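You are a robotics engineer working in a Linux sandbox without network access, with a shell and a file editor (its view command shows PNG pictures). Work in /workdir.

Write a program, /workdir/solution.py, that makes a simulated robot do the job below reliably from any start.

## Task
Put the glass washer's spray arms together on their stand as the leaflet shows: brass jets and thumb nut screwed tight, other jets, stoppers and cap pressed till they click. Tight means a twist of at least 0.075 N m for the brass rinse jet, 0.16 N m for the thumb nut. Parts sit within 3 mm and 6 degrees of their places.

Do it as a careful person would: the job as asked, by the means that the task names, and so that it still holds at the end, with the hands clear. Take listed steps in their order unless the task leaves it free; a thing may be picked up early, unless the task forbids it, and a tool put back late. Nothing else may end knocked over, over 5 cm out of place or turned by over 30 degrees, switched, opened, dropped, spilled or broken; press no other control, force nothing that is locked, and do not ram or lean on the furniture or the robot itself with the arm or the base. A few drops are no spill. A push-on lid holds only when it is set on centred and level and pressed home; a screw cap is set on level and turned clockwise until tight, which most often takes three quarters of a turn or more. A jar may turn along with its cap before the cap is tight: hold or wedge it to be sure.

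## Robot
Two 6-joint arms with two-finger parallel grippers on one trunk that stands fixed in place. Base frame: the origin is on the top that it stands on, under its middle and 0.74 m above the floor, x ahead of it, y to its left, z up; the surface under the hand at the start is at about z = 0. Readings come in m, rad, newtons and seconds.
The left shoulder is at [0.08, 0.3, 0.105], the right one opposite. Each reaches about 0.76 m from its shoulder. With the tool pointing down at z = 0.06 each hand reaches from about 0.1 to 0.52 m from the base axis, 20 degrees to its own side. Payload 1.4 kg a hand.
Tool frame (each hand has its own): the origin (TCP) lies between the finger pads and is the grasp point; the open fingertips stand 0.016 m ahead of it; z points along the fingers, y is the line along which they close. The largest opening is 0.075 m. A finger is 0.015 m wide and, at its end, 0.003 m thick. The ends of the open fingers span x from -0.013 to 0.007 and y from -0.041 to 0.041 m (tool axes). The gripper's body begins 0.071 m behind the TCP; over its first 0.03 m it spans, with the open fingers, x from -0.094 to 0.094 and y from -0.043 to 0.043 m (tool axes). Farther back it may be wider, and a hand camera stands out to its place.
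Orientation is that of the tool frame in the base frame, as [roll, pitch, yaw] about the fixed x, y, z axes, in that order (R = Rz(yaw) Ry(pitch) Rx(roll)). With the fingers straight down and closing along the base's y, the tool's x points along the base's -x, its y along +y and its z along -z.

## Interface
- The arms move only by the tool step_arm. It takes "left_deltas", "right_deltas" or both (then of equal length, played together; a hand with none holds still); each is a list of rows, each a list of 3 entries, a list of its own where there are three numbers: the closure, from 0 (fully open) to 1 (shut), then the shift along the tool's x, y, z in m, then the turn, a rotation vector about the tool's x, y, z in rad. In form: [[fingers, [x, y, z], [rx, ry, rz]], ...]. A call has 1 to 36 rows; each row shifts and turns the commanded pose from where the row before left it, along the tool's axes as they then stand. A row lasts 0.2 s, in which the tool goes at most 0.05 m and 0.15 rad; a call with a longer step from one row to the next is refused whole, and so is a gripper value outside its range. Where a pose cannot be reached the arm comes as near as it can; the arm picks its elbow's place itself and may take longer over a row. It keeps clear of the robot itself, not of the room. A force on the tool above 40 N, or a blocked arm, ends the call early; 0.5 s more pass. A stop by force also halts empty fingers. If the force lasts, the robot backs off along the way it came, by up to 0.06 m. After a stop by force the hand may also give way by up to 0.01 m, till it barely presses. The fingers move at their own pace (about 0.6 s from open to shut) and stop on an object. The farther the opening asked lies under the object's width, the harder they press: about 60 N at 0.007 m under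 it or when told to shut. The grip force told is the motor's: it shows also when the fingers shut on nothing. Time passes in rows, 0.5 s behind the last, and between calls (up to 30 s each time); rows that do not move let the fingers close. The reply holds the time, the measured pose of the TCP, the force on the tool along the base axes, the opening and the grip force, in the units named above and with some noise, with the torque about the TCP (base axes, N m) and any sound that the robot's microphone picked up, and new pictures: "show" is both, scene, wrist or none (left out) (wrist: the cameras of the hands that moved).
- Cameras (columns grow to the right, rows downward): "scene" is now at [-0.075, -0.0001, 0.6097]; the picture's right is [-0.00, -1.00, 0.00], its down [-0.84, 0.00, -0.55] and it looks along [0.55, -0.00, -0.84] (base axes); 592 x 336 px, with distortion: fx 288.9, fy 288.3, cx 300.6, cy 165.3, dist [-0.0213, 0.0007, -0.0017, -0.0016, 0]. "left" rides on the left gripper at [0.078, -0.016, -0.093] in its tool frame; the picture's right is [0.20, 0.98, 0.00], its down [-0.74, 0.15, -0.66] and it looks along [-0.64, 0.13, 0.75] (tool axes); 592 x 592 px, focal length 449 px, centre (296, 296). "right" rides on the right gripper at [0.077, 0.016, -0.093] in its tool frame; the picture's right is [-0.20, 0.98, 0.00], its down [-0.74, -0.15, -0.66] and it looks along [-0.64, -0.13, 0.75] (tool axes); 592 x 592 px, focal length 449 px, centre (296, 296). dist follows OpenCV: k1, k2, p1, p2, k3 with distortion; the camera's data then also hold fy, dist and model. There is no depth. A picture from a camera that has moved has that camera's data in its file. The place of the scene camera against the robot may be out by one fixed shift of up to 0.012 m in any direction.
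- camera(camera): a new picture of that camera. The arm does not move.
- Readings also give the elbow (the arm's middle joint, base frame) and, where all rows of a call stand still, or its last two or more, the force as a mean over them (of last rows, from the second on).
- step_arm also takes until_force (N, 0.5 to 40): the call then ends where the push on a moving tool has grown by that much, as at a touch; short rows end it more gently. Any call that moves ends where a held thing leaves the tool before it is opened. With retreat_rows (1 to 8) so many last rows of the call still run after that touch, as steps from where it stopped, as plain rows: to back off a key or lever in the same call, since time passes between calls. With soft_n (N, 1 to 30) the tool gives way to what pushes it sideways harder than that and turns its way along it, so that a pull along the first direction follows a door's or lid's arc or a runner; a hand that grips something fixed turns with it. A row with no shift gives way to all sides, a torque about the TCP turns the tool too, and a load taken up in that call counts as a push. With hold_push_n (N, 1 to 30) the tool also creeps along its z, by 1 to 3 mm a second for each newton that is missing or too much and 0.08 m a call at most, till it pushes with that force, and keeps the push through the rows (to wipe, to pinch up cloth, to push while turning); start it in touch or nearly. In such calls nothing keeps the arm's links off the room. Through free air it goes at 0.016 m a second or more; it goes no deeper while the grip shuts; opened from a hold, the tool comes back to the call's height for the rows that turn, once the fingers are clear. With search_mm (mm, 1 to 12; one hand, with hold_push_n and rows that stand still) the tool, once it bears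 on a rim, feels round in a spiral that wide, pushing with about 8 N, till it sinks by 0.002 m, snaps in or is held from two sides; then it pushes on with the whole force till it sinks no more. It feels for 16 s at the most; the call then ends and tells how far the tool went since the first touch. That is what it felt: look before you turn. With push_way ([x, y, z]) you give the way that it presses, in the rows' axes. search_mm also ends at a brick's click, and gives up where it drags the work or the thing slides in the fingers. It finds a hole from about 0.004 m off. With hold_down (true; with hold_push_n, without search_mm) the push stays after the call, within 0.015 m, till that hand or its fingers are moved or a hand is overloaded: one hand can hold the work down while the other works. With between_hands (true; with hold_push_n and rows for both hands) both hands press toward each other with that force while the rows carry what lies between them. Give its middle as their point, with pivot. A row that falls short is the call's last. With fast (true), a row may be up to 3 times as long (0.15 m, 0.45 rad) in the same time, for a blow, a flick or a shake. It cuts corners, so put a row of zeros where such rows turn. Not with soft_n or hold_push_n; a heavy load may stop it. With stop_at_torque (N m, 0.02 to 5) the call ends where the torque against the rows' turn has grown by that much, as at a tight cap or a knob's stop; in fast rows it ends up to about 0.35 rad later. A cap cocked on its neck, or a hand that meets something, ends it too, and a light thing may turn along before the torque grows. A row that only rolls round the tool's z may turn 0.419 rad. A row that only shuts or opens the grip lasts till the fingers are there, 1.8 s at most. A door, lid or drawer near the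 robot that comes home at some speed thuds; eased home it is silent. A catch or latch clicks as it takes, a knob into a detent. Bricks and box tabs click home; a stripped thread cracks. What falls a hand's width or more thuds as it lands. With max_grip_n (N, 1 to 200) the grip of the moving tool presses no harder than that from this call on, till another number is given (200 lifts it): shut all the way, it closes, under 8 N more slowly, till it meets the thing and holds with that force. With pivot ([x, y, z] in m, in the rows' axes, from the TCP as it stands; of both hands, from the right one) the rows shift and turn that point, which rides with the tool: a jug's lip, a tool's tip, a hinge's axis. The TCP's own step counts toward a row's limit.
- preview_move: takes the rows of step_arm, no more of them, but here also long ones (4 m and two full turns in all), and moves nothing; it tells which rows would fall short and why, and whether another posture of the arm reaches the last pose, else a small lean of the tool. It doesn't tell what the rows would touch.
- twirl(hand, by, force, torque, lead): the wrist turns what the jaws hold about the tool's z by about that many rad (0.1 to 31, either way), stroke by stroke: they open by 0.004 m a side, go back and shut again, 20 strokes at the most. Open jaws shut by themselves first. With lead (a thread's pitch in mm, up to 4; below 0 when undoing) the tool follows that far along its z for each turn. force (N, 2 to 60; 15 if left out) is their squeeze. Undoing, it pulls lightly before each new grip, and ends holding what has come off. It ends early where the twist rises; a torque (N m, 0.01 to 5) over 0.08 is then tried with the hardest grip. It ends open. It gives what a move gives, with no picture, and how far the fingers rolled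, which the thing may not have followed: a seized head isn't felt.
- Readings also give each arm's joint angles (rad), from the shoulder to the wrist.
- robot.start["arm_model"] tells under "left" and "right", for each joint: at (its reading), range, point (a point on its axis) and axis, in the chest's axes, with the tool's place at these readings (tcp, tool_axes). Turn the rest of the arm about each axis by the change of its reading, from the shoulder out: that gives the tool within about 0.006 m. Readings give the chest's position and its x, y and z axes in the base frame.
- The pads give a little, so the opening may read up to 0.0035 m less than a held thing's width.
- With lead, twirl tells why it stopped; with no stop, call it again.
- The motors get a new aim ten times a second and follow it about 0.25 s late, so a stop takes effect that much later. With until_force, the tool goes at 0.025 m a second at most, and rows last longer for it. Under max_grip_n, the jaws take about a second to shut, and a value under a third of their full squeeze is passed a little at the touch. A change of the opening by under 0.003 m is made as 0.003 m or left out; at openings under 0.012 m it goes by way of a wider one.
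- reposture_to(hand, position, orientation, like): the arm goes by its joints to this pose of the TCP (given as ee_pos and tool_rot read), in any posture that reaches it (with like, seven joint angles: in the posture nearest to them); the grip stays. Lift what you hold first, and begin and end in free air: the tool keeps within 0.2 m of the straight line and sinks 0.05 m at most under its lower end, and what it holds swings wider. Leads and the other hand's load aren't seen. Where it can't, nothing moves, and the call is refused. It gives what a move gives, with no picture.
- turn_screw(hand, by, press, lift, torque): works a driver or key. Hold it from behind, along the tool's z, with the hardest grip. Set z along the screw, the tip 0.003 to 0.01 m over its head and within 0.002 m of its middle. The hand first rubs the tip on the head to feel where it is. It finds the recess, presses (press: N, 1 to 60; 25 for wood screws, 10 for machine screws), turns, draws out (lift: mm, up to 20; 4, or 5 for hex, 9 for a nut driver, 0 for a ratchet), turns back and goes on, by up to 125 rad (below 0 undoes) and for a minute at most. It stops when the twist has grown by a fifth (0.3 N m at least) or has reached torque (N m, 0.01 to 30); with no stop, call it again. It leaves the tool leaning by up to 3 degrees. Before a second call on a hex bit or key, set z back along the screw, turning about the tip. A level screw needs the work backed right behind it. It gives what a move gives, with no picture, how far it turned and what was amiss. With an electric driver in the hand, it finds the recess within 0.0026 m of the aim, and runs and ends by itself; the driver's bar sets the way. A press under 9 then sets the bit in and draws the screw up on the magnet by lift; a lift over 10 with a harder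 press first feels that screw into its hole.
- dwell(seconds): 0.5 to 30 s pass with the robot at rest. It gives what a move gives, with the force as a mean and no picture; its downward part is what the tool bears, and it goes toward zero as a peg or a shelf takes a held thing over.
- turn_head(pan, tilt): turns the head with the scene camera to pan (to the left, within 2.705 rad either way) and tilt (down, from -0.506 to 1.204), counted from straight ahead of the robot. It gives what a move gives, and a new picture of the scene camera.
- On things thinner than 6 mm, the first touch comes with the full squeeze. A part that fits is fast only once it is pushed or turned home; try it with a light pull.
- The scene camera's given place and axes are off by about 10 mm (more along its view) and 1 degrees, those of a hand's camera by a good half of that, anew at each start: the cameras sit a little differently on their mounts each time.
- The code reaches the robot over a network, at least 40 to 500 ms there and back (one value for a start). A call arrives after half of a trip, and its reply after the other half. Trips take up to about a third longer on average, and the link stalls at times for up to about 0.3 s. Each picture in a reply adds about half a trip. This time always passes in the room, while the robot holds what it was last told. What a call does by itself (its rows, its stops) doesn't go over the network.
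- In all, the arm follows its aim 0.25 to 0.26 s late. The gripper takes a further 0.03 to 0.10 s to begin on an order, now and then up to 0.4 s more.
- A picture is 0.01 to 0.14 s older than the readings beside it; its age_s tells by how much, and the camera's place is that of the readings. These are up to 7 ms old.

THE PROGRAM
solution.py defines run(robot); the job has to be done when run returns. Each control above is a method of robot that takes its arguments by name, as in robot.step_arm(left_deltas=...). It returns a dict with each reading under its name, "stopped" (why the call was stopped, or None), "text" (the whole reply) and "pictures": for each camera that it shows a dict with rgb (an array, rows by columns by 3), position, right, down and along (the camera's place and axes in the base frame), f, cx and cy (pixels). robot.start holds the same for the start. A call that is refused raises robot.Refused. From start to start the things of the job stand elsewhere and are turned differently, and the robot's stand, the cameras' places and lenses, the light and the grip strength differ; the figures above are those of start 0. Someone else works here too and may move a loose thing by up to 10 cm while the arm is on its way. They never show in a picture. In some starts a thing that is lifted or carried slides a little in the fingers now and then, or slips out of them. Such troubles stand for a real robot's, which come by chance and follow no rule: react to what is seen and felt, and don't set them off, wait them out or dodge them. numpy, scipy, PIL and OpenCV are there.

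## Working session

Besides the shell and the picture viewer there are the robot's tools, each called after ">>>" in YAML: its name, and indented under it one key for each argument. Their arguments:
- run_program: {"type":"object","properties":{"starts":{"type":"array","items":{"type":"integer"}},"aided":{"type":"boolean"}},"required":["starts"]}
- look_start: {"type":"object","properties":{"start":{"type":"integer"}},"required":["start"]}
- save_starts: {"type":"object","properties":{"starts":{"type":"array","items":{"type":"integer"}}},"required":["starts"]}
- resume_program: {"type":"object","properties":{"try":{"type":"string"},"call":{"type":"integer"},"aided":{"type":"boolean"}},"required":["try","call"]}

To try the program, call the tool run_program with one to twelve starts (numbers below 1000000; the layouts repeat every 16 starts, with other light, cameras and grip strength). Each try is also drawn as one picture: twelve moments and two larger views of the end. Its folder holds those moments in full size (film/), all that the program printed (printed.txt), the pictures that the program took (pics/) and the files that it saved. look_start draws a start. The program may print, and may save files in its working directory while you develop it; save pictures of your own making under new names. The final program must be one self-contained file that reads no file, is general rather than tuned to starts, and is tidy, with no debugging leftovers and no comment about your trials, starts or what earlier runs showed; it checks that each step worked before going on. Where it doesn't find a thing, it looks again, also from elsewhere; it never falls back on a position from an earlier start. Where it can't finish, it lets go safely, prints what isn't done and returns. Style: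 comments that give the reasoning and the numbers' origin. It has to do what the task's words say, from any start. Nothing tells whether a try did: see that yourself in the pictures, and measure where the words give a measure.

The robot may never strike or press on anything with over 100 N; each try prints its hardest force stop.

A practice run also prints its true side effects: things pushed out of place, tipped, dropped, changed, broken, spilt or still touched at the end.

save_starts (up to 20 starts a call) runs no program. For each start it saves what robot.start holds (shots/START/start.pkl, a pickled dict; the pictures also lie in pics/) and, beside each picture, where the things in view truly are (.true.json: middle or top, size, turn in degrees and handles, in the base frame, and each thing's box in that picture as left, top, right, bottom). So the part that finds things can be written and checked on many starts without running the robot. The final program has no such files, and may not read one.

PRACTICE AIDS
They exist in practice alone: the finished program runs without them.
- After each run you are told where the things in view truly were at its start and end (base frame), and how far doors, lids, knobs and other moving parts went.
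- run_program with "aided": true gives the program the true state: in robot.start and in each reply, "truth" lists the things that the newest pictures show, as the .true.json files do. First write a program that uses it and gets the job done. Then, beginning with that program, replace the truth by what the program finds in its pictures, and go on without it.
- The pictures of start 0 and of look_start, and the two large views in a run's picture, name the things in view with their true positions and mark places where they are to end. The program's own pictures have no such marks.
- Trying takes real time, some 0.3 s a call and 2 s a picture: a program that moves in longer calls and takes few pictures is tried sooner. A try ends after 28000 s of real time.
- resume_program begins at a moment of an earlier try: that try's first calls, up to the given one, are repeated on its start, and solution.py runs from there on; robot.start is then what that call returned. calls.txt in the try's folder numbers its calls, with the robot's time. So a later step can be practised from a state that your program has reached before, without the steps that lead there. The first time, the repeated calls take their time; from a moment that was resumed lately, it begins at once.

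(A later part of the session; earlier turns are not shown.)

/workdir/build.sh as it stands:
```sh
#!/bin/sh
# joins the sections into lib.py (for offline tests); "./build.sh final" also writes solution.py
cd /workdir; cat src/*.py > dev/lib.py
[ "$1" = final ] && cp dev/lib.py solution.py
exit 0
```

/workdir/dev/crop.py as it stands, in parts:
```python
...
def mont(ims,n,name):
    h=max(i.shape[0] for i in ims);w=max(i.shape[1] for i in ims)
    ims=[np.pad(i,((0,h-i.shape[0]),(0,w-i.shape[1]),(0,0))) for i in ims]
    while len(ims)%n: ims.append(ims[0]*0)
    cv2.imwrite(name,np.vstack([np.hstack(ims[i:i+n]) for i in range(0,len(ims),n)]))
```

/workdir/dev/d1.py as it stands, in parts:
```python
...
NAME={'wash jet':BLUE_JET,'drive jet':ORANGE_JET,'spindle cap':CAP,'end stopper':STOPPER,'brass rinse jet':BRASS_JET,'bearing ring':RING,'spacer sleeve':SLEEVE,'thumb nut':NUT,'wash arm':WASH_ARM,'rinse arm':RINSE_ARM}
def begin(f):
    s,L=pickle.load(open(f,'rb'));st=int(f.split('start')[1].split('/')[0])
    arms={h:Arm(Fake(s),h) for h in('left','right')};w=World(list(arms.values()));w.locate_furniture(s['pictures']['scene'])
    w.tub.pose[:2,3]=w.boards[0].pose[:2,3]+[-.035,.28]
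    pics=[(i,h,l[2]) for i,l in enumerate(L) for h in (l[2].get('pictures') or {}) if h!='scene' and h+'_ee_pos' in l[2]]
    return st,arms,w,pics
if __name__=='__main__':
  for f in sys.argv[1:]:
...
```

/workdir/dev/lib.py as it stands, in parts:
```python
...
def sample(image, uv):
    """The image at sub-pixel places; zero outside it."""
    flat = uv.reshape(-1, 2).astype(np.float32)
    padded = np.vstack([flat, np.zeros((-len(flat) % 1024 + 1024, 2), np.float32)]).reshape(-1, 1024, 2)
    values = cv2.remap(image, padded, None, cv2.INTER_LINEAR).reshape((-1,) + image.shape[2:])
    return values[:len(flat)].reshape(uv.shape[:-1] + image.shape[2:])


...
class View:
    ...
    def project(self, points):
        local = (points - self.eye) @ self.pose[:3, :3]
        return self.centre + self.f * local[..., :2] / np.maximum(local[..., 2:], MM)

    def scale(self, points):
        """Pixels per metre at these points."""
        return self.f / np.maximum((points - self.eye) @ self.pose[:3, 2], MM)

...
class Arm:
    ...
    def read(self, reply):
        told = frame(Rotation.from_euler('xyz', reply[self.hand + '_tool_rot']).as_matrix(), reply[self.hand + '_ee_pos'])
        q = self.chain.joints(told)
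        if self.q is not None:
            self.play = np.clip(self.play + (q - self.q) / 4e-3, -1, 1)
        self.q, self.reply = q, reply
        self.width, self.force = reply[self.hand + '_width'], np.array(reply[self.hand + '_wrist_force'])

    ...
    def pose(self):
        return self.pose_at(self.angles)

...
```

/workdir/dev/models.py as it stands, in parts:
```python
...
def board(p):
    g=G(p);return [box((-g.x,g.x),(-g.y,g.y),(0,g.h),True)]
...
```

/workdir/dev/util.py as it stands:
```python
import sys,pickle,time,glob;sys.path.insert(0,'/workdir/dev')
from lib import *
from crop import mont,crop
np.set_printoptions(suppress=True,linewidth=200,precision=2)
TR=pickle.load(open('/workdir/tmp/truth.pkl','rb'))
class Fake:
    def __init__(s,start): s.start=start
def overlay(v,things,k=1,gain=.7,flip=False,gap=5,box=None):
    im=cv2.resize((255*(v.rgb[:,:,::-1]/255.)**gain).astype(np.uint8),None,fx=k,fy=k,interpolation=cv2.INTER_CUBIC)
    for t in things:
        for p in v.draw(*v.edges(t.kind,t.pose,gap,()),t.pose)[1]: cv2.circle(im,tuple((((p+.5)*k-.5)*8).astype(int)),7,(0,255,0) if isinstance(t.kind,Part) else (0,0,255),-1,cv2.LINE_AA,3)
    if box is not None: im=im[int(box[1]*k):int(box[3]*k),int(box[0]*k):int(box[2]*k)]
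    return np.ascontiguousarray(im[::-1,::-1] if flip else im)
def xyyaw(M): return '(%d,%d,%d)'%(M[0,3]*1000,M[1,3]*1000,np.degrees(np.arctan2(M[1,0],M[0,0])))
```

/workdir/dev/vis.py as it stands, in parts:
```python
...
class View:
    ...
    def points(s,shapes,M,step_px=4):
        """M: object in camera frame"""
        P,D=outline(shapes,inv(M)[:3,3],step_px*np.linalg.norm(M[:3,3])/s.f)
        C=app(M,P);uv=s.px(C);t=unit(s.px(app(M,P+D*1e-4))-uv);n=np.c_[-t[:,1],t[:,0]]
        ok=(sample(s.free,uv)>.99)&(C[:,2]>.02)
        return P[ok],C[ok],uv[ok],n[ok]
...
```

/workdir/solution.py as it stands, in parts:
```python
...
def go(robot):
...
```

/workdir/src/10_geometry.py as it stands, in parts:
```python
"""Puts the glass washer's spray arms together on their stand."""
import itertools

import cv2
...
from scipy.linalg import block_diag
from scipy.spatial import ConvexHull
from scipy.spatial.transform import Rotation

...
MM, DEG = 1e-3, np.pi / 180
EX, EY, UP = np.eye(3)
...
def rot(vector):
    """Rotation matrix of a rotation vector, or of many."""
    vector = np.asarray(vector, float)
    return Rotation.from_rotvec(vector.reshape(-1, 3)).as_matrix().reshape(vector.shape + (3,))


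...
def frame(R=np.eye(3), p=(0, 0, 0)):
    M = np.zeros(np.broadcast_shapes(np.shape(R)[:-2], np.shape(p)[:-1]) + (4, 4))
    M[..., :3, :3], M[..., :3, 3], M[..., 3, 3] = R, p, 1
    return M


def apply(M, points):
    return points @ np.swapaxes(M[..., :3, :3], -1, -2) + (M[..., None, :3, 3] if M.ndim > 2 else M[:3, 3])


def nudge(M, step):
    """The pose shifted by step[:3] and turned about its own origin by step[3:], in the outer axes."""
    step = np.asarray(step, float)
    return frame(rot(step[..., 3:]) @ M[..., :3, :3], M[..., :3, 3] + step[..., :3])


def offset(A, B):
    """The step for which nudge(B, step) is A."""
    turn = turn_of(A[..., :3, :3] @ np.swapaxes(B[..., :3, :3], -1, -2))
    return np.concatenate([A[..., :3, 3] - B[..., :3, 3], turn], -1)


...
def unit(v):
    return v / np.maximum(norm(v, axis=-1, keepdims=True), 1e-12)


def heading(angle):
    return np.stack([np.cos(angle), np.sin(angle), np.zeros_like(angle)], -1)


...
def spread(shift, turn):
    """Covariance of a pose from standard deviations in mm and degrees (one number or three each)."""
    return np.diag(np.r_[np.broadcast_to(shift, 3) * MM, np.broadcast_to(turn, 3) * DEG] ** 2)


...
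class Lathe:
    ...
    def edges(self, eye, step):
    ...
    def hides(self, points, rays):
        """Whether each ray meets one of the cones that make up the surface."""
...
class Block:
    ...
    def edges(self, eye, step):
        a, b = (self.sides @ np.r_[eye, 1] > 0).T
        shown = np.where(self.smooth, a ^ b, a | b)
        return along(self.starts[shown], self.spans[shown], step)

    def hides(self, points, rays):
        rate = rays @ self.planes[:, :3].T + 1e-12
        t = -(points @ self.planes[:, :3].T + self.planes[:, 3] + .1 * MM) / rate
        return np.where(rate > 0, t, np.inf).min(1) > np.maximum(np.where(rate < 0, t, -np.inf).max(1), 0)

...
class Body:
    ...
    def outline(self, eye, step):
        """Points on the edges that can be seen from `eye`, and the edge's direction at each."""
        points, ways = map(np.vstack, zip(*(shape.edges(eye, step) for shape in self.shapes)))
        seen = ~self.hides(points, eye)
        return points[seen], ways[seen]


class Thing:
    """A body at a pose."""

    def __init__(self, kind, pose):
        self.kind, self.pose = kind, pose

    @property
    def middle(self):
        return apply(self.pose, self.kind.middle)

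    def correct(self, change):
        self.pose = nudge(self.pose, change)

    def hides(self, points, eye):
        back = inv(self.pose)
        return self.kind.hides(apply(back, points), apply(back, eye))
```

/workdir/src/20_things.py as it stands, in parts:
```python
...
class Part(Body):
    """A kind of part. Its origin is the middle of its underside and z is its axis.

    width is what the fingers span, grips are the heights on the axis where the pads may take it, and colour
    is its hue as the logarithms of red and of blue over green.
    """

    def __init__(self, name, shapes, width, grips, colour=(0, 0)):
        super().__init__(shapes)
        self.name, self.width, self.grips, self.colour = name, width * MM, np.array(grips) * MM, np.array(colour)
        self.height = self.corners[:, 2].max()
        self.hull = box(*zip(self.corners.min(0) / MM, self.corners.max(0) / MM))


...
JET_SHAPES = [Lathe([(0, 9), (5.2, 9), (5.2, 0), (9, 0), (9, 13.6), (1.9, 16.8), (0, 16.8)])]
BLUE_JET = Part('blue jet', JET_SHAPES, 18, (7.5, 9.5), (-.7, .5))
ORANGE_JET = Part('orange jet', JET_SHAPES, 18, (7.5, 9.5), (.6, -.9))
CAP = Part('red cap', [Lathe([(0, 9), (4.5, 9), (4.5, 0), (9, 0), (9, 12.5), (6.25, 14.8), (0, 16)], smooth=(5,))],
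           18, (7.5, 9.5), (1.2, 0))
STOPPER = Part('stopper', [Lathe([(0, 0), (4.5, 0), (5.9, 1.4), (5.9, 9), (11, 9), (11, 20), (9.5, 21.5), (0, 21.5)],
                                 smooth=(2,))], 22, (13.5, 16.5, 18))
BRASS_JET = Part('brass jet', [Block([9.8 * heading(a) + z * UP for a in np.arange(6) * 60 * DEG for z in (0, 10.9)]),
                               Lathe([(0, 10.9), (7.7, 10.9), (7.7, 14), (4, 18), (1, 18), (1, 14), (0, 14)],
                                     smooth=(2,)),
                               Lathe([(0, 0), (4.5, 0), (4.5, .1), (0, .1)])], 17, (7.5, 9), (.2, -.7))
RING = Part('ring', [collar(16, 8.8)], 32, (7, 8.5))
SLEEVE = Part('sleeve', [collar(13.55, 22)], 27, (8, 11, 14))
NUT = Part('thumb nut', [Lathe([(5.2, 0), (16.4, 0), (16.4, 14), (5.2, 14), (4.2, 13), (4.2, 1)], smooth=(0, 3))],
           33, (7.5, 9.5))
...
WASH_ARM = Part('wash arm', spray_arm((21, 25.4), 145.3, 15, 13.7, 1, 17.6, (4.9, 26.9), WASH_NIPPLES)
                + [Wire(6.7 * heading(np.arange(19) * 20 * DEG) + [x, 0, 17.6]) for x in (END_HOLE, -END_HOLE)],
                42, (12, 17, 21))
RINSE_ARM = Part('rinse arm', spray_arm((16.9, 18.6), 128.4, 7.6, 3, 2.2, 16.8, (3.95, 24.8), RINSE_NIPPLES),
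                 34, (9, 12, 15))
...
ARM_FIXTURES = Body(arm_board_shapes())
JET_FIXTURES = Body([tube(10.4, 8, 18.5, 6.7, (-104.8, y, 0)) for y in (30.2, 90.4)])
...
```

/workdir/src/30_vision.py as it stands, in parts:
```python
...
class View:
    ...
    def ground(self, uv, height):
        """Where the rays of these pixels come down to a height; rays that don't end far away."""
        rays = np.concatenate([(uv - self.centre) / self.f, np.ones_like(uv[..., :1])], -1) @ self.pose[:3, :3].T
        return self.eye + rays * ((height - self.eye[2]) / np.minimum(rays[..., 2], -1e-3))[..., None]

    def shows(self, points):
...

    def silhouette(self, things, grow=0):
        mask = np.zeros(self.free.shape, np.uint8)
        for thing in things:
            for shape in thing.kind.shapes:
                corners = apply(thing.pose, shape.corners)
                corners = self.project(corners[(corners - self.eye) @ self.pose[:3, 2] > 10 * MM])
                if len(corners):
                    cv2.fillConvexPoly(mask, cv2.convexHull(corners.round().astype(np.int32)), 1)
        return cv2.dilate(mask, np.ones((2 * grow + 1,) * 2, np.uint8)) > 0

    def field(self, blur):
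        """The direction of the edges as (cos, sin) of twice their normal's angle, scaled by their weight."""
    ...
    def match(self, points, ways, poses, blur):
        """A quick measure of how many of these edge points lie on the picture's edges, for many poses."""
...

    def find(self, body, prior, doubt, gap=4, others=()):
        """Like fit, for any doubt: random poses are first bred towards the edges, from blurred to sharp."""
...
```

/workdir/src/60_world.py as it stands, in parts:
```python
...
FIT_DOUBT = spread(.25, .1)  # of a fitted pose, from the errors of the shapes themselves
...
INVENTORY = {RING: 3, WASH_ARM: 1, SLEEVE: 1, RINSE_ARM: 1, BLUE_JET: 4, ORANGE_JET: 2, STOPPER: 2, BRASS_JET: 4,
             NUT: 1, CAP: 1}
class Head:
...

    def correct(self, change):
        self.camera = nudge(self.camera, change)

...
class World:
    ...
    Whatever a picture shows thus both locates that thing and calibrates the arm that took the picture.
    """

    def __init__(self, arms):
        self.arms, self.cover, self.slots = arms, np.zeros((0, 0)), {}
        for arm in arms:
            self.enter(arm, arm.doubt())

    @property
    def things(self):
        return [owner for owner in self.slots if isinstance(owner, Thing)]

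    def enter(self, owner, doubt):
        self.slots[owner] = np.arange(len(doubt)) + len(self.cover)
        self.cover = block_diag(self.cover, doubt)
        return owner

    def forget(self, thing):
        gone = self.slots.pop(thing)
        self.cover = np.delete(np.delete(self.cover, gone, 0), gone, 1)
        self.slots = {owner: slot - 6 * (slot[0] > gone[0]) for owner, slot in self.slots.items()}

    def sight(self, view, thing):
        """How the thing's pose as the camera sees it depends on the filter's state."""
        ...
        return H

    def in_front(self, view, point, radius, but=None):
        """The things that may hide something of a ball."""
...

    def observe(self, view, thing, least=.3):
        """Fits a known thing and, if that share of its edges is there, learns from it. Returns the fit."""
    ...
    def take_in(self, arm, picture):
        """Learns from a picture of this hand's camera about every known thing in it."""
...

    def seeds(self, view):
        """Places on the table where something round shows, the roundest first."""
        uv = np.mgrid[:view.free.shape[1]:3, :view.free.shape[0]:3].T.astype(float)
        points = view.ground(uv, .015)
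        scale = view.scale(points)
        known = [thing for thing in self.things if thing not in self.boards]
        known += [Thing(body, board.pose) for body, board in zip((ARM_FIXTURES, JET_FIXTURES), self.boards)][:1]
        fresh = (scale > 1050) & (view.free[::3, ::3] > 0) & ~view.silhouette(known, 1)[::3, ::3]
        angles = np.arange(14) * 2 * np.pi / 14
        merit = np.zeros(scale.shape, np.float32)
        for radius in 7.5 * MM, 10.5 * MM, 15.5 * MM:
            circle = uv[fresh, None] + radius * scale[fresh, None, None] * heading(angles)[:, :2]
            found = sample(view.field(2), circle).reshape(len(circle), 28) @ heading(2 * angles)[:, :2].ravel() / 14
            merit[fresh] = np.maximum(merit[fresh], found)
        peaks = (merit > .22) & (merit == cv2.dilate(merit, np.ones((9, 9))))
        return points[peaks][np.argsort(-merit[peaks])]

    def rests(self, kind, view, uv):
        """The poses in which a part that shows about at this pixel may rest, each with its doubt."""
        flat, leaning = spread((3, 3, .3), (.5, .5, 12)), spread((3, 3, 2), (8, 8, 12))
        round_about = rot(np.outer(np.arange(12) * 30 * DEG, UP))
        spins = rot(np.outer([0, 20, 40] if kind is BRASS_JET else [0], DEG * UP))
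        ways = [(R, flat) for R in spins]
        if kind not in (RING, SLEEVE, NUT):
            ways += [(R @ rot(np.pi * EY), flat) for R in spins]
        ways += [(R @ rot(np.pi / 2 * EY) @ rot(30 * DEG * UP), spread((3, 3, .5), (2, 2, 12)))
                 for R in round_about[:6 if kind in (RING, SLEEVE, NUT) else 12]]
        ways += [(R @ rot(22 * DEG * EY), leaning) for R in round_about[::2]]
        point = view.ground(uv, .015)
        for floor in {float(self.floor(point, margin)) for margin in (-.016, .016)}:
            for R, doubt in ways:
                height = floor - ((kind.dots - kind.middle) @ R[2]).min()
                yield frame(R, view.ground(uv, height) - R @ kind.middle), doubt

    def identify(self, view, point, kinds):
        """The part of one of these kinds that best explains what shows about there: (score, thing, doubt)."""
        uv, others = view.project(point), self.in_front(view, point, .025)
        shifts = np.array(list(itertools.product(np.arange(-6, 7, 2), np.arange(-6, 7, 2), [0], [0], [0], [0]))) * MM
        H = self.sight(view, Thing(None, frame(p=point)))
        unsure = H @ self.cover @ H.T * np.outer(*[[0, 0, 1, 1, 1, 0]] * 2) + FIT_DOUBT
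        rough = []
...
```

View /workdir/tmp/m1.png

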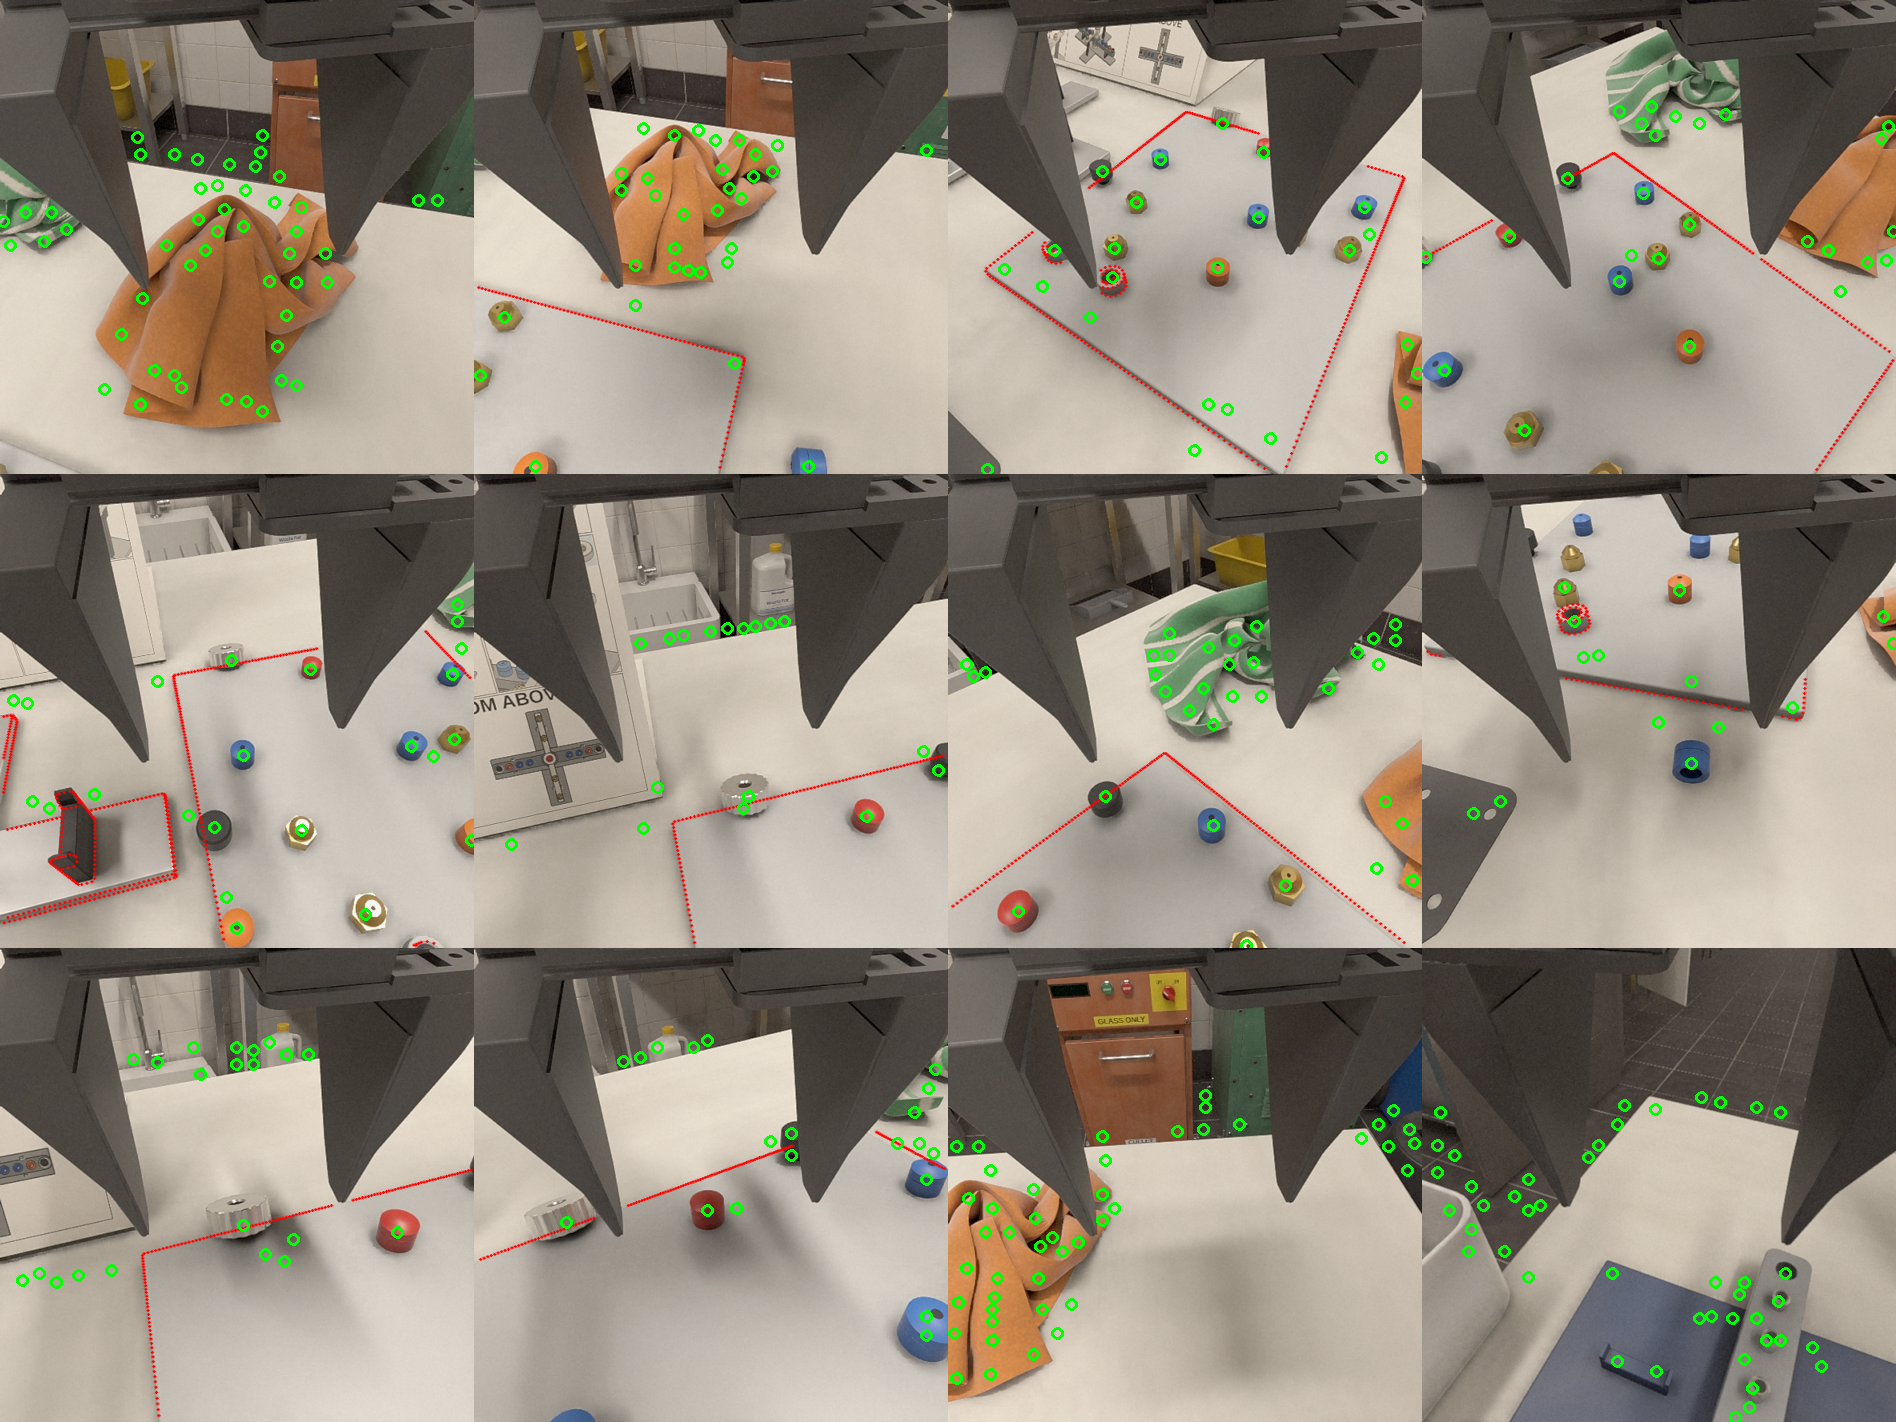

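```bash
cd /workdir && python3 - <<'E'
s=open('src/60_world.py').read()
s=s.replace("        return points[peaks][np.argsort(-merit[peaks])]\n","        self.merits = np.sort(merit[peaks])[::-1]\n        return points[peaks][np.argsort(-merit[peaks])]\n")
open('src/60_world.py','w').write(s)
E
./build.sh; cat > dev/d2.py <<'E'
from d1 import *
rows=[]
for f in sys.argv[2:]:
    st,arms,w,pics=begin(f)
    T=[(k[1],np.array(k[2])) for k in TR if k[0]==st and k[1] in NAME]
    for i,h,r in pics:
        a=arms[h];a.read(r);v=w.take_in(a,r['pictures'][h]);S=w.seeds(v)
        sh=w.boards[h=='right'].pose[:3,3]-[k[2] for k in TR if k[0]==st and k[1]==('jet board' if h=='right' else 'arm board')][0];sh[2]=0
        px=v.smooth[v.free>0][::17];b=px.mean(1);sat=np.ptp(np.log(px+3),axis=1);px=px[(sat<.35)];white=np.median(px[px.mean(1)>np.percentile(px.mean(1),60)],0)
        used=set()
        for p,m in zip(S,w.merits):
            uv=v.project(p);d=[norm(v.project(c+sh)-uv)/v.scale(c) for n,c in T];j=np.argmin(d)
            n=T[j][0] if d[j]<.008 else 'none' if d[j]>.025 else 'near'
            if d[j]<.008 and j in used: n='near'
            if d[j]<.008: used.add(j)
            g=np.mgrid[-2:3,-2:3].T.reshape(-1,2);g=g[norm(g,axis=1)<2.3]*.0028*v.scale(p)
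            c=np.log(sample(v.smooth,uv+g)+3)-np.log(white+3)
            rows.append((n,st,i,m,np.median(c[:,0]-c[:,1]),np.median(c[:,2]-c[:,1]),np.median(c[:,1]),v.scale(p),norm(p[:2]-a.chain.points[0][:2])))
pickle.dump(rows,open(sys.argv[1],'wb'))
E
export OMP_NUM_THREADS=1 OPENBLAS_NUM_THREADS=1; python3 dev/d2.py tmp/r1.pkl runs/010_start{2,3,4,5}/log.pkl runs/009_start{0,1,6}/log.pkl & python3 dev/d2.py tmp/r2.pkl runs/010_start{8,9,14,15}/log.pkl runs/009_start{7,10,11}/log.pkl; wait; python3 - <<'E'
import pickle,numpy as np
np.set_printoptions(suppress=True,linewidth=200,precision=2)
R=pickle.load(open('tmp/r1.pkl','rb'))+pickle.load(open('tmp/r2.pkl','rb'))
for n in sorted({r[0] for r in R}):
    a=np.array([r[3:] for r in R if r[0]==n]);print('%-16s'%n,len(a),*[np.percentile(a[:,k],[3,20,50,80,97]) for k in range(4)])
a=np.array([r[3:] for r in R if r[0]=='none']);print([(t,((a[:,0]>t)&(a[:,5]<.6)).sum()) for t in(.25,.3,.35,.4,.45,.5)],len({r[1:3] for r in R}))
E
```

```text
bearing ring     45 [0.54 0.67 0.85 0.96 1.26] [-0.1  -0.05 -0.    0.    0.04] [-0.03 -0.01  0.01  0.12  0.24] [-1.36 -1.16 -1.   -0.6  -0.29]
brass rinse jet  162 [0.43 0.76 0.86 0.92 0.99] [0.17 0.21 0.22 0.24 0.28] [-0.73 -0.69 -0.66 -0.62 -0.51] [-1.1  -0.96 -0.81 -0.71 -0.61]
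drive jet        76 [0.36 0.7  0.85 0.93 1.  ] [0.47 0.58 0.61 0.63 0.68] [-0.73 -0.63 -0.54 -0.5  -0.44] [-1.36 -0.92 -0.68 -0.57 -0.44]
end stopper      44 [0.46 0.61 0.7  0.85 0.98] [-0.01  0.    0.01  0.03  0.05] [-0.04 -0.01  0.    0.03  0.04] [-1.93 -1.59 -1.24 -1.03 -0.87]
near             610 [0.22 0.25 0.32 0.51 0.96] [-0.35 -0.09 -0.01  0.02  0.49] [-0.65 -0.03  0.02  0.24  0.49] [-1.97 -1.24 -0.7  -0.18  0.02]
none             4981 [0.22 0.25 0.3  0.39 0.56] [-0.35 -0.09  0.    0.41  0.58] [-0.69 -0.35 -0.01  0.07  0.33] [-2.11 -1.32 -0.69 -0.13  0.06]
rinse arm        15 [0.37 0.64 0.94 1.07 1.12] [-0.18 -0.15 -0.13 -0.06  0.01] [0.03 0.2  0.25 0.34 0.35] [-2.49 -2.26 -1.93 -1.72 -0.59]
spacer sleeve    21 [0.37 0.41 0.46 0.93 1.24] [-0.16 -0.14 -0.03  0.01  0.02] [-0.02  0.03  0.13  0.29  0.35] [-2.59 -2.   -1.24 -0.58 -0.28]
spindle cap      46 [0.41 0.77 0.88 0.97 1.04] [0.8  0.9  0.99 1.11 1.2 ] [-0.14 -0.1  -0.07 -0.04 -0.03] [-2.04 -1.58 -1.28 -1.12 -0.99]
thumb nut        37 [0.36 0.39 0.46 0.51 0.63] [-0.01  0.01  0.03  0.04  0.08] [-0.08 -0.05 -0.03 -0.01  0.02] [-1.1  -0.65 -0.41 -0.29 -0.16]
wash arm         15 [0.31 0.46 0.9  1.08 1.17] [-0.11 -0.07 -0.05 -0.03 -0.01] [0.01 0.05 0.09 0.11 0.22] [-2.44 -2.14 -1.97 -1.63 -0.35]
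wash jet         159 [0.43 0.64 0.82 0.88 0.96] [-0.5  -0.43 -0.38 -0.36 -0.27] [0.44 0.48 0.51 0.53 0.59] [-1.63 -1.04 -0.78 -0.6  -0.5 ]
[(0.25, np.int64(3481)), (0.3, np.int64(2274)), (0.35, np.int64(1358)), (0.4, np.int64(867)), (0.45, np.int64(504)), (0.5, np.int64(300))] 185
```

```bash
cd /workdir && python3 - <<'E'
s=open('src/20_things.py').read()
s=s.replace('''    width is what the fingers span, grips are the heights on the axis where the pads may take it, and colour
    is its hue as the logarithms of red and of blue over green.
    """

    def __init__(self, name, shapes, width, grips, colour=(0, 0)):
        super().__init__(shapes)
        self.name, self.width, self.grips, self.colour = name, width * MM, np.array(grips) * MM, np.array(colour)
''','''    width is what the fingers span and grips are the heights on the axis where the pads may take it. hue is
    the logarithm of red and of blue over green, and shade the range of the logarithm of its brightness over
    the table's.
    """

    def __init__(self, name, shapes, width, grips, hue=(0, 0), shade=(-3, 1)):
        super().__init__(shapes)
        self.name, self.width, self.grips = name, width * MM, np.array(grips) * MM
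        self.hue, self.shade = np.array(hue), shade
''')
s=s.replace("(7.5, 9.5), (-.7, .5))","(7.5, 9.5), (-.4, .52))").replace("(7.5, 9.5), (.6, -.9))","(7.5, 9.5), (.6, -.57))").replace("(1.2, 0))","(1, -.08))").replace("(.2, -.7))","(.22, -.66))")
s=s.replace("22, (13.5, 16.5, 18))","22, (13.5, 16.5, 18), shade=(-4, -.7))").replace("32, (7, 8.5))","32, (7, 8.5), shade=(-.7, 1))")
open('src/20_things.py','w').write(s)
s=open('src/30_vision.py').read()
s=s.replace('''    def silhouette(''','''    @functools.cached_property
    def colours(self):
        """Hue and shade of each pixel, as Part gives them. White is the brightest of what is nearly grey."""
        logs = np.log(self.smooth + 3)
        grey = logs[self.free > 0][::17]
        grey = grey[np.ptp(grey, axis=1) <= max(.35, np.percentile(np.ptp(grey, axis=1), 10))]
        logs = logs - np.median(grey[grey[:, 1] >= np.percentile(grey[:, 1], 75)], 0)
        return logs @ np.array([[1, 0, 0], [-1, -1, 1], [0, 1, 0]], np.float32)

    def silhouette(''')
open('src/30_vision.py','w').write(s)
s=open('src/10_geometry.py').read()
s=s.replace("import itertools\n","import functools\nimport itertools\n")
s=s.replace('''    """A body at a pose."""

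    def __init__(self, kind, pose):
        self.kind, self.pose = kind, pose
''','''    """A body at a pose. `score` is how well it fitted in the closest picture so far, at `scale` pixels a metre."""

    def __init__(self, kind, pose):
        self.kind, self.pose, self.score, self.scale = kind, pose, 0, 0
''')
s=s.replace('''    def correct(self, change):
        self.pose =''','''    @property
    def dots(self):
        return apply(self.pose, self.kind.dots)

    def correct(self, change):
        self.pose =''')
open('src/10_geometry.py','w').write(s)
s=open('src/60_world.py').read()
s=s[:s.index('    def seeds(')]
s=s.replace("        self.arms, self.cover, self.slots = arms, np.zeros((0, 0)), {}\n","        self.arms, self.cover, self.slots, self.built = arms, np.zeros((0, 0)), {}, []\n")
s=s.replace('''    def enter(''','''    def loose(self, kind=None):
        return [thing for thing in self.things
                if isinstance(thing.kind, Part) and kind in (None, thing.kind) and thing not in self.built]

    def enter(''')
s+='''    def seeds(self, view):
        """Places within the arms' reach where something round shows, the roundest first."""
        uv = np.mgrid[:view.free.shape[1]:3, :view.free.shape[0]:3].T.astype(float)
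        points = view.ground(uv, .015)
        scale = view.scale(points)
        reach = np.min([norm(points - arm.chain.points[0], axis=2) for arm in self.arms], 0)
        searched = (scale > 1050) & (reach < .65) & (view.free[::3, ::3] > 0)
        searched &= ~view.silhouette([self.tub, self.leaflet])[::3, ::3]
        angles, merit = np.arange(14) * 2 * np.pi / 14, np.zeros(scale.shape, np.float32)
        for radius in 7.5 * MM, 10.5 * MM, 15.5 * MM:
            circle = uv[searched, None] + radius * scale[searched, None, None] * heading(angles)[:, :2]
            found = sample(view.field(2), circle).reshape(len(circle), 28) @ heading(2 * angles)[:, :2].ravel() / 14
            merit[searched] = np.maximum(merit[searched], found)
        peaks = (merit > .34) & (merit == cv2.dilate(merit, np.ones((9, 9))))
        return points[peaks][np.argsort(-merit[peaks])]

    def rests(self, kind, view, uv):
        """The poses in which a part that shows about at this pixel may rest, each with its doubt."""
        flat, leaning = spread((3, 3, .3), (.5, .5, 12)), spread((3, 3, 2), (8, 8, 12))
        round_about = rot(np.outer(np.arange(12) * 30 * DEG, UP))
        spins = rot(np.outer([0, 20, 40] if kind is BRASS_JET else [0], DEG * UP))
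        ways = [(R, flat) for R in spins]
        if kind not in (RING, SLEEVE, NUT):
            ways += [(R @ rot(np.pi * EY), flat) for R in spins]
        ways += [(R @ rot(np.pi / 2 * EY) @ rot(30 * DEG * UP), spread((3, 3, .5), (2, 2, 12)))
                 for R in round_about[:6 if kind in (RING, SLEEVE, NUT) else 12]]
        ways += [(R @ rot(22 * DEG * EY), leaning) for R in round_about[::2]]
        for floor in {float(self.floor(view.ground(uv, .015), margin)) for margin in (-.016, .016)}:
            for R, doubt in ways:
                height = floor - ((kind.dots - kind.middle) @ R[2]).min()
                yield frame(R, view.ground(uv, height) - R @ kind.middle), doubt

    def rough_fits(self, kind, view, uv):
        """(merit, pose, doubt) for each way in which this kind could lie at the pixel; an arm has its hub there."""
        if kind in (WASH_ARM, RINSE_ARM):
            turns = rot(np.outer(np.arange(0, 180, 2) * DEG, UP))
            points, ways = kind.outline(.3 * UP, 8 * MM)
            for height in 0, .008, .0167:  # on the table, on a board, in its cradles
                poses = frame(turns, view.ground(uv, height + .02) - .02 * UP)
                merit = view.match(points, ways, poses, 2) / (view.shows(apply(poses, points)).sum(1) + 30)
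                yield merit.max(), poses[merit.argmax()], spread((3, 3, 3), (4, 4, 3))
            return
        shifts = np.array(list(itertools.product(np.arange(-6, 7, 2), np.arange(-6, 7, 2), [0], [0], [0], [0]))) * MM
        for M, doubt in self.rests(kind, view, uv):
            points, ways = view.edges(kind, M, 5, ())
            merit = view.match(points, ways, nudge(M, shifts), 1) / (len(points) + 5)
            yield merit.max(), nudge(M, shifts[merit.argmax()]), doubt

    def identify(self, view, point, kinds, but=None):
        """The part that best explains what shows about there, with its score, and the doubt of its resting pose."""
        uv, scale = view.project(point), view.scale(point)
        hue = np.median(sample(view.colours, uv + np.mgrid[-2:3, -2:3].T * 2.5 * MM * scale), (0, 1))[:2]
        H = self.sight(view, Thing(None, frame(p=point)))
        unsure = H @ self.cover @ H.T * np.outer(*[[0, 0, 1, 1, 1, 0]] * 2) + FIT_DOUBT
        rough = [(*entry, kind) for kind in kinds if norm(hue - kind.hue) < (.3 if kind.hue.any() else .45)
                 for entry in self.rough_fits(kind, view, uv)]
        best = Thing(None, None), None
        for merit, M, doubt, kind in sorted(rough, key=lambda entry: -entry[0])[:6]:
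            if merit > .25:
                others = self.in_front(view, point, kind.radius, but)
                fit = view.find(kind, M, doubt + unsure, 3 + 2 * (kind.radius > .05), others)
                thing = Thing(kind, fit.pose)
                thing.score, thing.scale = fit.score * fit.count / (fit.count + 5), scale
                if thing.score > max(best[0].score, .45) and self.coloured_like(view, thing):
                    thing.pose = nudge(M, offset(fit.pose, M) * (np.diag(doubt) > [0, 0, 1e-6, .002, .002, 0]))
                    best = thing, doubt
        return best

    @staticmethod
    def coloured_like(view, thing):
        dots = thing.dots
        dots = dots[view.shows(dots) & ~thing.hides(dots + unit(view.eye - dots) * MM, view.eye)]
        if len(dots) < 10:
            return False
        *hue, shade = np.median(sample(view.colours, view.project(dots)), 0)
        return norm(hue - thing.kind.hue) < .25 and thing.kind.shade[0] < shade < thing.kind.shade[1]

    def adopt(self, view, thing, doubt):
        """Enters a newly found part, unless a better one already fills its room; those that are worse go."""
        inside = thing.middle + (thing.dots - thing.middle) * .7
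        rivals = [other for other in self.loose() if cKDTree(inside).query(
            other.middle + (other.dots - other.middle) * .7)[0].min() < 2.5 * MM]
        if all(other.score + other.kind.radius < thing.score + thing.kind.radius for other in rivals):
            for other in rivals:
                self.forget(other)
            view.fits[thing] = self.observe(view, self.enter(thing, doubt))

    def recheck(self, view, thing):
        """Tries all other ways that a known part could lie, and drops it if it isn't there."""
        fit = view.fits[thing]
        score = fit.score * fit.count / (fit.count + 5)
        kinds = [kind for kind in INVENTORY if (kind.radius > .05) == (thing.kind.radius > .05)]
        new, doubt = self.identify(view, thing.middle, kinds, thing)
        if new.score > score + .04 or score < .42:
            self.forget(thing)
            if new.kind:
                self.adopt(view, new, doubt)
        else:
            thing.score, thing.scale = score, view.scale(thing.middle)

    def search(self, view):
        """Brings the list of loose parts up to date with this picture."""
        for thing in self.loose():
            if thing in view.fits and thing in self.slots and view.shows(thing.dots).mean() > .8:
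                if view.fits[thing].score < (.7 if view.scale(thing.middle) > 1.2 * thing.scale else .35):
                    self.recheck(view, thing)
        fixtures = [Thing(body, board.pose) for body, board in zip((ARM_FIXTURES, JET_FIXTURES), self.boards)]
        seeds = self.seeds(view)
        for long in True, False:
            for point in seeds[:40]:
                taken = [thing for thing in self.things if thing not in self.boards and view.fits.get(thing)]
                kinds = [kind for kind in INVENTORY if (kind.radius > .05) == long
                         and not (long and any(thing.kind is kind for thing in self.things))]
                beyond = view.ground(view.project(point), -.01)[None]
                if kinds and not any(thing.hides(beyond, view.eye)[0] or norm(thing.middle - point) < .012
                                     for thing in taken):
                    thing, doubt = self.identify(view, point, kinds)
                    if thing.score > .55:
                        self.adopt(view, thing, doubt)


'''
open('src/60_world.py','w').write(s)
s=open('src/10_geometry.py').read()
s=s.replace("import ConvexHull\n","import ConvexHull, cKDTree\n")
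open('src/10_geometry.py','w').write(s)
E
cat > dev/d3.py <<'E'
from d1 import *
def tilt(t): return np.degrees(np.arccos(np.clip(t.pose[2,2],-1,1)))
def report(st,w):
    T=[(NAME[k[1]],np.array(k[2]),t) for k,t in TR.items() if k[0]==st and k[1] in NAME]
    sh=np.mean([b.pose[:3,3]-[k[2] for k in TR if k[0]==st and k[1]==n][0] for b,n in zip(w.boards,('arm board','jet board'))],0);sh[2]=0
    o=[];left=w.loose();sc=[]
    for k,c,t in T:
        m=[x for x in left if x.kind is k and norm(x.middle-sh-c)<.014]
        if not m: o.append('MISS %s(%d,%d t%d)'%(k.name,*c[:2]*1000,t['tilt']));continue
        left.remove(m[0]);sc.append(m[0].score)
        if abs(tilt(m[0])-t['tilt'])>7: o.append('TILT %s(%d,%d) %d/%d s%.2f'%(k.name,*c[:2]*1000,tilt(m[0]),t['tilt'],m[0].score))
    o+=['EXTRA %s(%d,%d t%d) s%.2f'%(x.kind.name,*(x.middle-sh)[:2]*1000,tilt(x),x.score) for x in left]
    print(st,'min %.2f med %.2f'%(min(sc),np.median(sc)),'; '.join(o))
if __name__=='__main__':
  for f in sys.argv[1:]:
    st,arms,w,pics=begin(f);out=[];t=time.time()
    R=[p for p in pics if p[1]=='right'];Lf=[p for p in pics if p[1]=='left']
    for i,h,r in R[4::-1]+R[5:]+Lf[2::-1]+Lf[3:]:
        a=arms[h];a.read(r);v=w.take_in(a,r['pictures'][h]);w.search(v)
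        out.append(overlay(v,[x for x in v.fits if x in w.slots],.8,flip=True))
    print('%.1fs/pic'%((time.time()-t)/len(pics)),end=' ');report(st,w);sys.stdout.flush()
    mont(out[:12],4,f'tmp/s{st}.png')
E
./build.sh; export OMP_NUM_THREADS=1 OPENBLAS_NUM_THREADS=1; python3 dev/d3.py runs/010_start{2,3,4,5}/log.pkl > tmp/o1 2>&1 & python3 dev/d3.py runs/010_start{8,9,14,15}/log.pkl; wait; cat tmp/o1
```

```text
3.1s/pic 8 min 0.63 med 0.82 MISS brass jet(281,-484 t0); MISS brass jet(349,-414 t0); MISS brass jet(470,-379 t0); EXTRA orange jet(298,-793 t89) s0.56; EXTRA sleeve(275,-819 t32) s0.63; EXTRA sleeve(710,-355 t30) s0.72; EXTRA sleeve(710,-327 t30) s0.75; EXTRA ring(483,-621 t40) s0.57; EXTRA ring(573,-650 t24) s0.57; EXTRA thumb nut(593,-663 t22) s0.74; EXTRA sleeve(102,-865 t90) s0.66; EXTRA sleeve(176,267 t89) s0.86; EXTRA sleeve(177,239 t89) s0.74; EXTRA sleeve(178,205 t89) s0.68; EXTRA thumb nut(379,-68 t45) s0.68; EXTRA thumb nut(173,96 t82) s0.56
3.7s/pic 9 min 0.63 med 0.80 MISS wash arm(326,338 t0); MISS blue jet(490,-310 t90); MISS blue jet(360,-355 t0); MISS thumb nut(394,-290 t0); MISS red cap(388,-406 t0); MISS blue jet(163,-485 t0); MISS brass jet(289,-460 t0); MISS brass jet(317,-509 t0); MISS orange jet(183,-277 t0); MISS orange jet(327,-322 t0); MISS stopper(376,-493 t0); MISS brass jet(279,-331 t0); MISS brass jet(337,-412 t0); MISS sleeve(450,104 t90); EXTRA stopper(387,-504 t0) s0.67; EXTRA ring(452,-660 t30) s0.70; EXTRA blue jet(175,-493 t0) s0.67; EXTRA thumb nut(422,-790 t31) s0.63; EXTRA ring(184,-516 t86) s0.63; EXTRA sleeve(292,-850 t27) s0.65; EXTRA sleeve(429,-822 t90) s0.67; EXTRA sleeve(314,-899 t89) s0.65; EXTRA sleeve(340,-902 t26) s0.73; EXTRA sleeve(165,-824 t89) s0.66; EXTRA thumb nut(696,-254 t28) s0.65; EXTRA ring(477,-574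 t41) s0.54; EXTRA ring(434,-770 t30) s0.65; EXTRA thumb nut(591,-621 t30) s0.80; EXTRA thumb nut(694,-381 t15) s0.66; EXTRA thumb nut(692,-331 t20) s0.64; EXTRA orange jet(222,-724 t89) s0.56; EXTRA thumb nut(92,-864 t89) s0.63; EXTRA wash arm(306,335 t0) s0.75; EXTRA thumb nut(163,201 t90) s0.56; EXTRA sleeve(466,102 t38) s0.56; EXTRA thumb nut(476,151 t50) s0.57
3.3s/pic 14 min 0.56 med 0.67 MISS ring(378,380 t0); MISS wash arm(325,335 t0); MISS rinse arm(325,245 t0); MISS blue jet(365,-310 t0); MISS blue jet(344,-378 t0); MISS orange jet(332,-330 t0); MISS red cap(335,-511 t0); MISS stopper(125,-484 t180); MISS brass jet(412,-545 t90); MISS thumb nut(236,-481 t0); MISS blue jet(230,-332 t0); MISS stopper(183,-388 t0); MISS brass jet(257,-375 t0); MISS brass jet(295,-353 t0); MISS brass jet(309,-421 t0); MISS ring(298,214 t0); MISS ring(347,80 t0); MISS sleeve(421,111 t0); EXTRA orange jet(338,-311 t2) s0.77; EXTRA blue jet(371,-293 t0) s0.74; EXTRA blue jet(338,-360 t0) s0.70; EXTRA blue jet(227,-309 t0) s0.78; EXTRA red cap(329,-497 t3) s0.75; EXTRA sleeve(245,-740 t39) s0.59; EXTRA sleeve(285,-868 t89) s0.59; EXTRA ring(401,-767 t39) s0.64; EXTRA sleeve(135,-785 t90) s0.56; EXTRA sleeve(270,-788 t89) s0.57; EXTRA sleeve(692,-366 t89) s0.59; EXTRA sleeve(692,-329 t89) s0.58; EXTRA sleeve(424,-807 t27) s0.68; EXTRA thumb nut(562,-607 t33) s0.76; EXTRA sleeve(401,-806 t90) s0.60; EXTRA blue jet(217,-324 t179) s0.63; EXTRA thumb nut(450,-557 t32) s0.59; EXTRA stopper(118,-463 t179) s0.68; EXTRA stopper(179,-369 t12) s0.77; EXTRA sleeve(71,-780 t89) s0.60; EXTRA sleeve(66,-834 t89) s0.62; EXTRA rinse arm(329,227 t2) s0.69; EXTRA ring(300,196 t0) s0.84; EXTRA sleeve(421,88 t1) s0.77; EXTRA wash arm(334,317 t0) s0.78; EXTRA ring(390,361 t0) s0.88; EXTRA thumb nut(326,-235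 t90) s0.64; EXTRA ring(345,60 t0) s0.67; EXTRA thumb nut(709,221 t89) s0.66; EXTRA sleeve(708,201 t89) s0.69
3.3s/pic 15 min 0.46 med 0.69 MISS brass jet(440,-403 t0); TILT red cap(397,-313) 18/0 s0.67; MISS blue jet(188,-497 t0); MISS brass jet(285,-446 t0); MISS thumb nut(324,-512 t0); MISS brass jet(320,-308 t0); MISS brass jet(278,-328 t0); EXTRA thumb nut(508,-621 t40) s0.59; EXTRA ring(449,-646 t37) s0.60; EXTRA blue jet(203,-502 t0) s0.76; EXTRA sleeve(284,-764 t37) s0.60; EXTRA sleeve(449,-815 t90) s0.69; EXTRA sleeve(329,-895 t27) s0.62; EXTRA sleeve(353,-890 t90) s0.57; EXTRA sleeve(677,-341 t30) s0.58; EXTRA ring(428,-748 t32) s0.68; EXTRA thumb nut(581,-604 t30) s0.78; EXTRA sleeve(422,-802 t27) s0.65; EXTRA thumb nut(344,-518 t0) s0.71; EXTRA sleeve(186,318 t90) s0.69; EXTRA ring(366,-57 t45) s0.57; EXTRA ring(291,388 t81) s0.63; EXTRA sleeve(465,454 t90) s0.56
3.5s/pic 2 min 0.56 med 0.70 MISS brass jet(364,-377 t0); MISS brass jet(461,-329 t0); MISS blue jet(461,-512 t0); TILT blue jet(328,-318) 8/0 s0.59; MISS stopper(197,-299 t0); MISS brass jet(278,-381 t0); EXTRA blue jet(472,-511 t0) s0.78; EXTRA sleeve(186,-304 t85) s0.61; EXTRA thumb nut(370,-791 t31) s0.64; EXTRA sleeve(273,-831 t89) s0.62; EXTRA sleeve(423,-808 t89) s0.68; EXTRA sleeve(307,-879 t89) s0.62; EXTRA sleeve(332,-883 t27) s0.75; EXTRA sleeve(357,-883 t27) s0.59; EXTRA sleeve(160,-805 t89) s0.57; EXTRA sleeve(712,-376 t89) s0.72; EXTRA thumb nut(714,-345 t28) s0.57; EXTRA ring(472,-567 t43) s0.52; EXTRA ring(429,-754 t32) s0.71; EXTRA thumb nut(438,-787 t89) s0.64; EXTRA thumb nut(588,-614 t30) s0.79; EXTRA ring(181,-497 t81) s0.62; EXTRA orange jet(235,-703 t31) s0.57; EXTRA stopper(90,-809 t89) s0.56; EXTRA ring(317,43 t53) s0.70; EXTRA sleeve(533,598 t89) s0.62; EXTRA sleeve(699,183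 t20) s0.67; EXTRA ring(456,458 t89) s0.64
4.0s/pic 3 min 0.57 med 0.73 MISS sleeve(450,187 t0); MISS brass jet(325,-495 t0); MISS blue jet(526,-465 t90); MISS brass jet(292,-310 t0); MISS brass jet(330,-313 t0); MISS brass jet(292,-346 t0); MISS blue jet(532,-467 t90); EXTRA thumb nut(513,-655 t34) s0.61; EXTRA brass jet(280,-325 t26) s0.57; EXTRA thumb nut(176,-420 t0) s0.69; EXTRA orange jet(307,-746 t44) s0.56; EXTRA thumb nut(378,-791 t30) s0.58; EXTRA sleeve(184,-516 t86) s0.59; EXTRA ring(427,-789 t37) s0.64; EXTRA sleeve(328,-894 t26) s0.64; EXTRA sleeve(306,-896 t27) s0.64; EXTRA sleeve(153,-811 t89) s0.63; EXTRA thumb nut(697,-349 t29) s0.56; EXTRA thumb nut(426,-759 t31) s0.70; EXTRA sleeve(452,-822 t26) s0.56; EXTRA thumb nut(582,-619 t31) s0.78; EXTRA thumb nut(688,-472 t21) s0.85; EXTRA thumb nut(687,-442 t19) s0.69; EXTRA sleeve(223,-819 t39) s0.60; EXTRA thumb nut(77,-820 t36) s0.56; EXTRA orange jet(245,-690 t89) s0.63; EXTRA sleeve(81,-854 t89) s0.62; EXTRA thumb nut(181,163 t88) s0.67; EXTRA sleeve(184,319 t88) s0.67; EXTRA sleeve(473,-131 t32) s0.69; EXTRA sleeve(705,206 t19) s0.64
2.5s/pic 4 min 0.67 med 0.78 TILT blue jet(318,-569) 1/180 s0.78; EXTRA sleeve(330,-811 t30) s0.68; EXTRA thumb nut(440,-785 t37) s0.66; EXTRA sleeve(439,-832 t32) s0.55; EXTRA thumb nut(160,-827 t89) s0.70; EXTRA thumb nut(153,-886 t90) s0.62; EXTRA thumb nut(602,-624 t30) s0.67; EXTRA ring(468,-657 t32) s0.56; EXTRA thumb nut(439,-689 t36) s0.64; EXTRA thumb nut(712,-422 t19) s0.65; EXTRA sleeve(86,-866 t90) s0.64; EXTRA thumb nut(181,321 t39) s0.76
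2.6s/pic 5 min 0.60 med 0.71 MISS brass jet(338,-469 t0); MISS brass jet(344,-511 t0); MISS stopper(311,-278 t0); MISS brass jet(299,-331 t0); MISS brass jet(247,-351 t0); MISS ring(194,293 t0); EXTRA stopper(321,-279 t2) s0.78; EXTRA ring(177,-515 t86) s0.57; EXTRA ring(295,-798 t31) s0.62; EXTRA ring(454,-670 t32) s0.57; EXTRA sleeve(710,-363 t89) s0.61; EXTRA sleeve(705,-263 t27) s0.57; EXTRA sleeve(562,-591 t30) s0.60; EXTRA sleeve(594,-611 t29) s0.73; EXTRA sleeve(454,-804 t88) s0.79; EXTRA sleeve(435,-827 t25) s0.64; EXTRA ring(701,-385 t20) s0.69; EXTRA sleeve(703,-417 t20) s0.65; EXTRA thumb nut(84,-833 t31) s0.55; EXTRA thumb nut(220,134 t90) s0.64; EXTRA thumb nut(472,-127 t32) s0.69; EXTRA ring(456,457 t90) s0.54; EXTRA ring(478,470 t89) s0.74; EXTRA sleeve(519,473 t32) s0.65; EXTRA thumb nut(416,256 t93) s0.64
```

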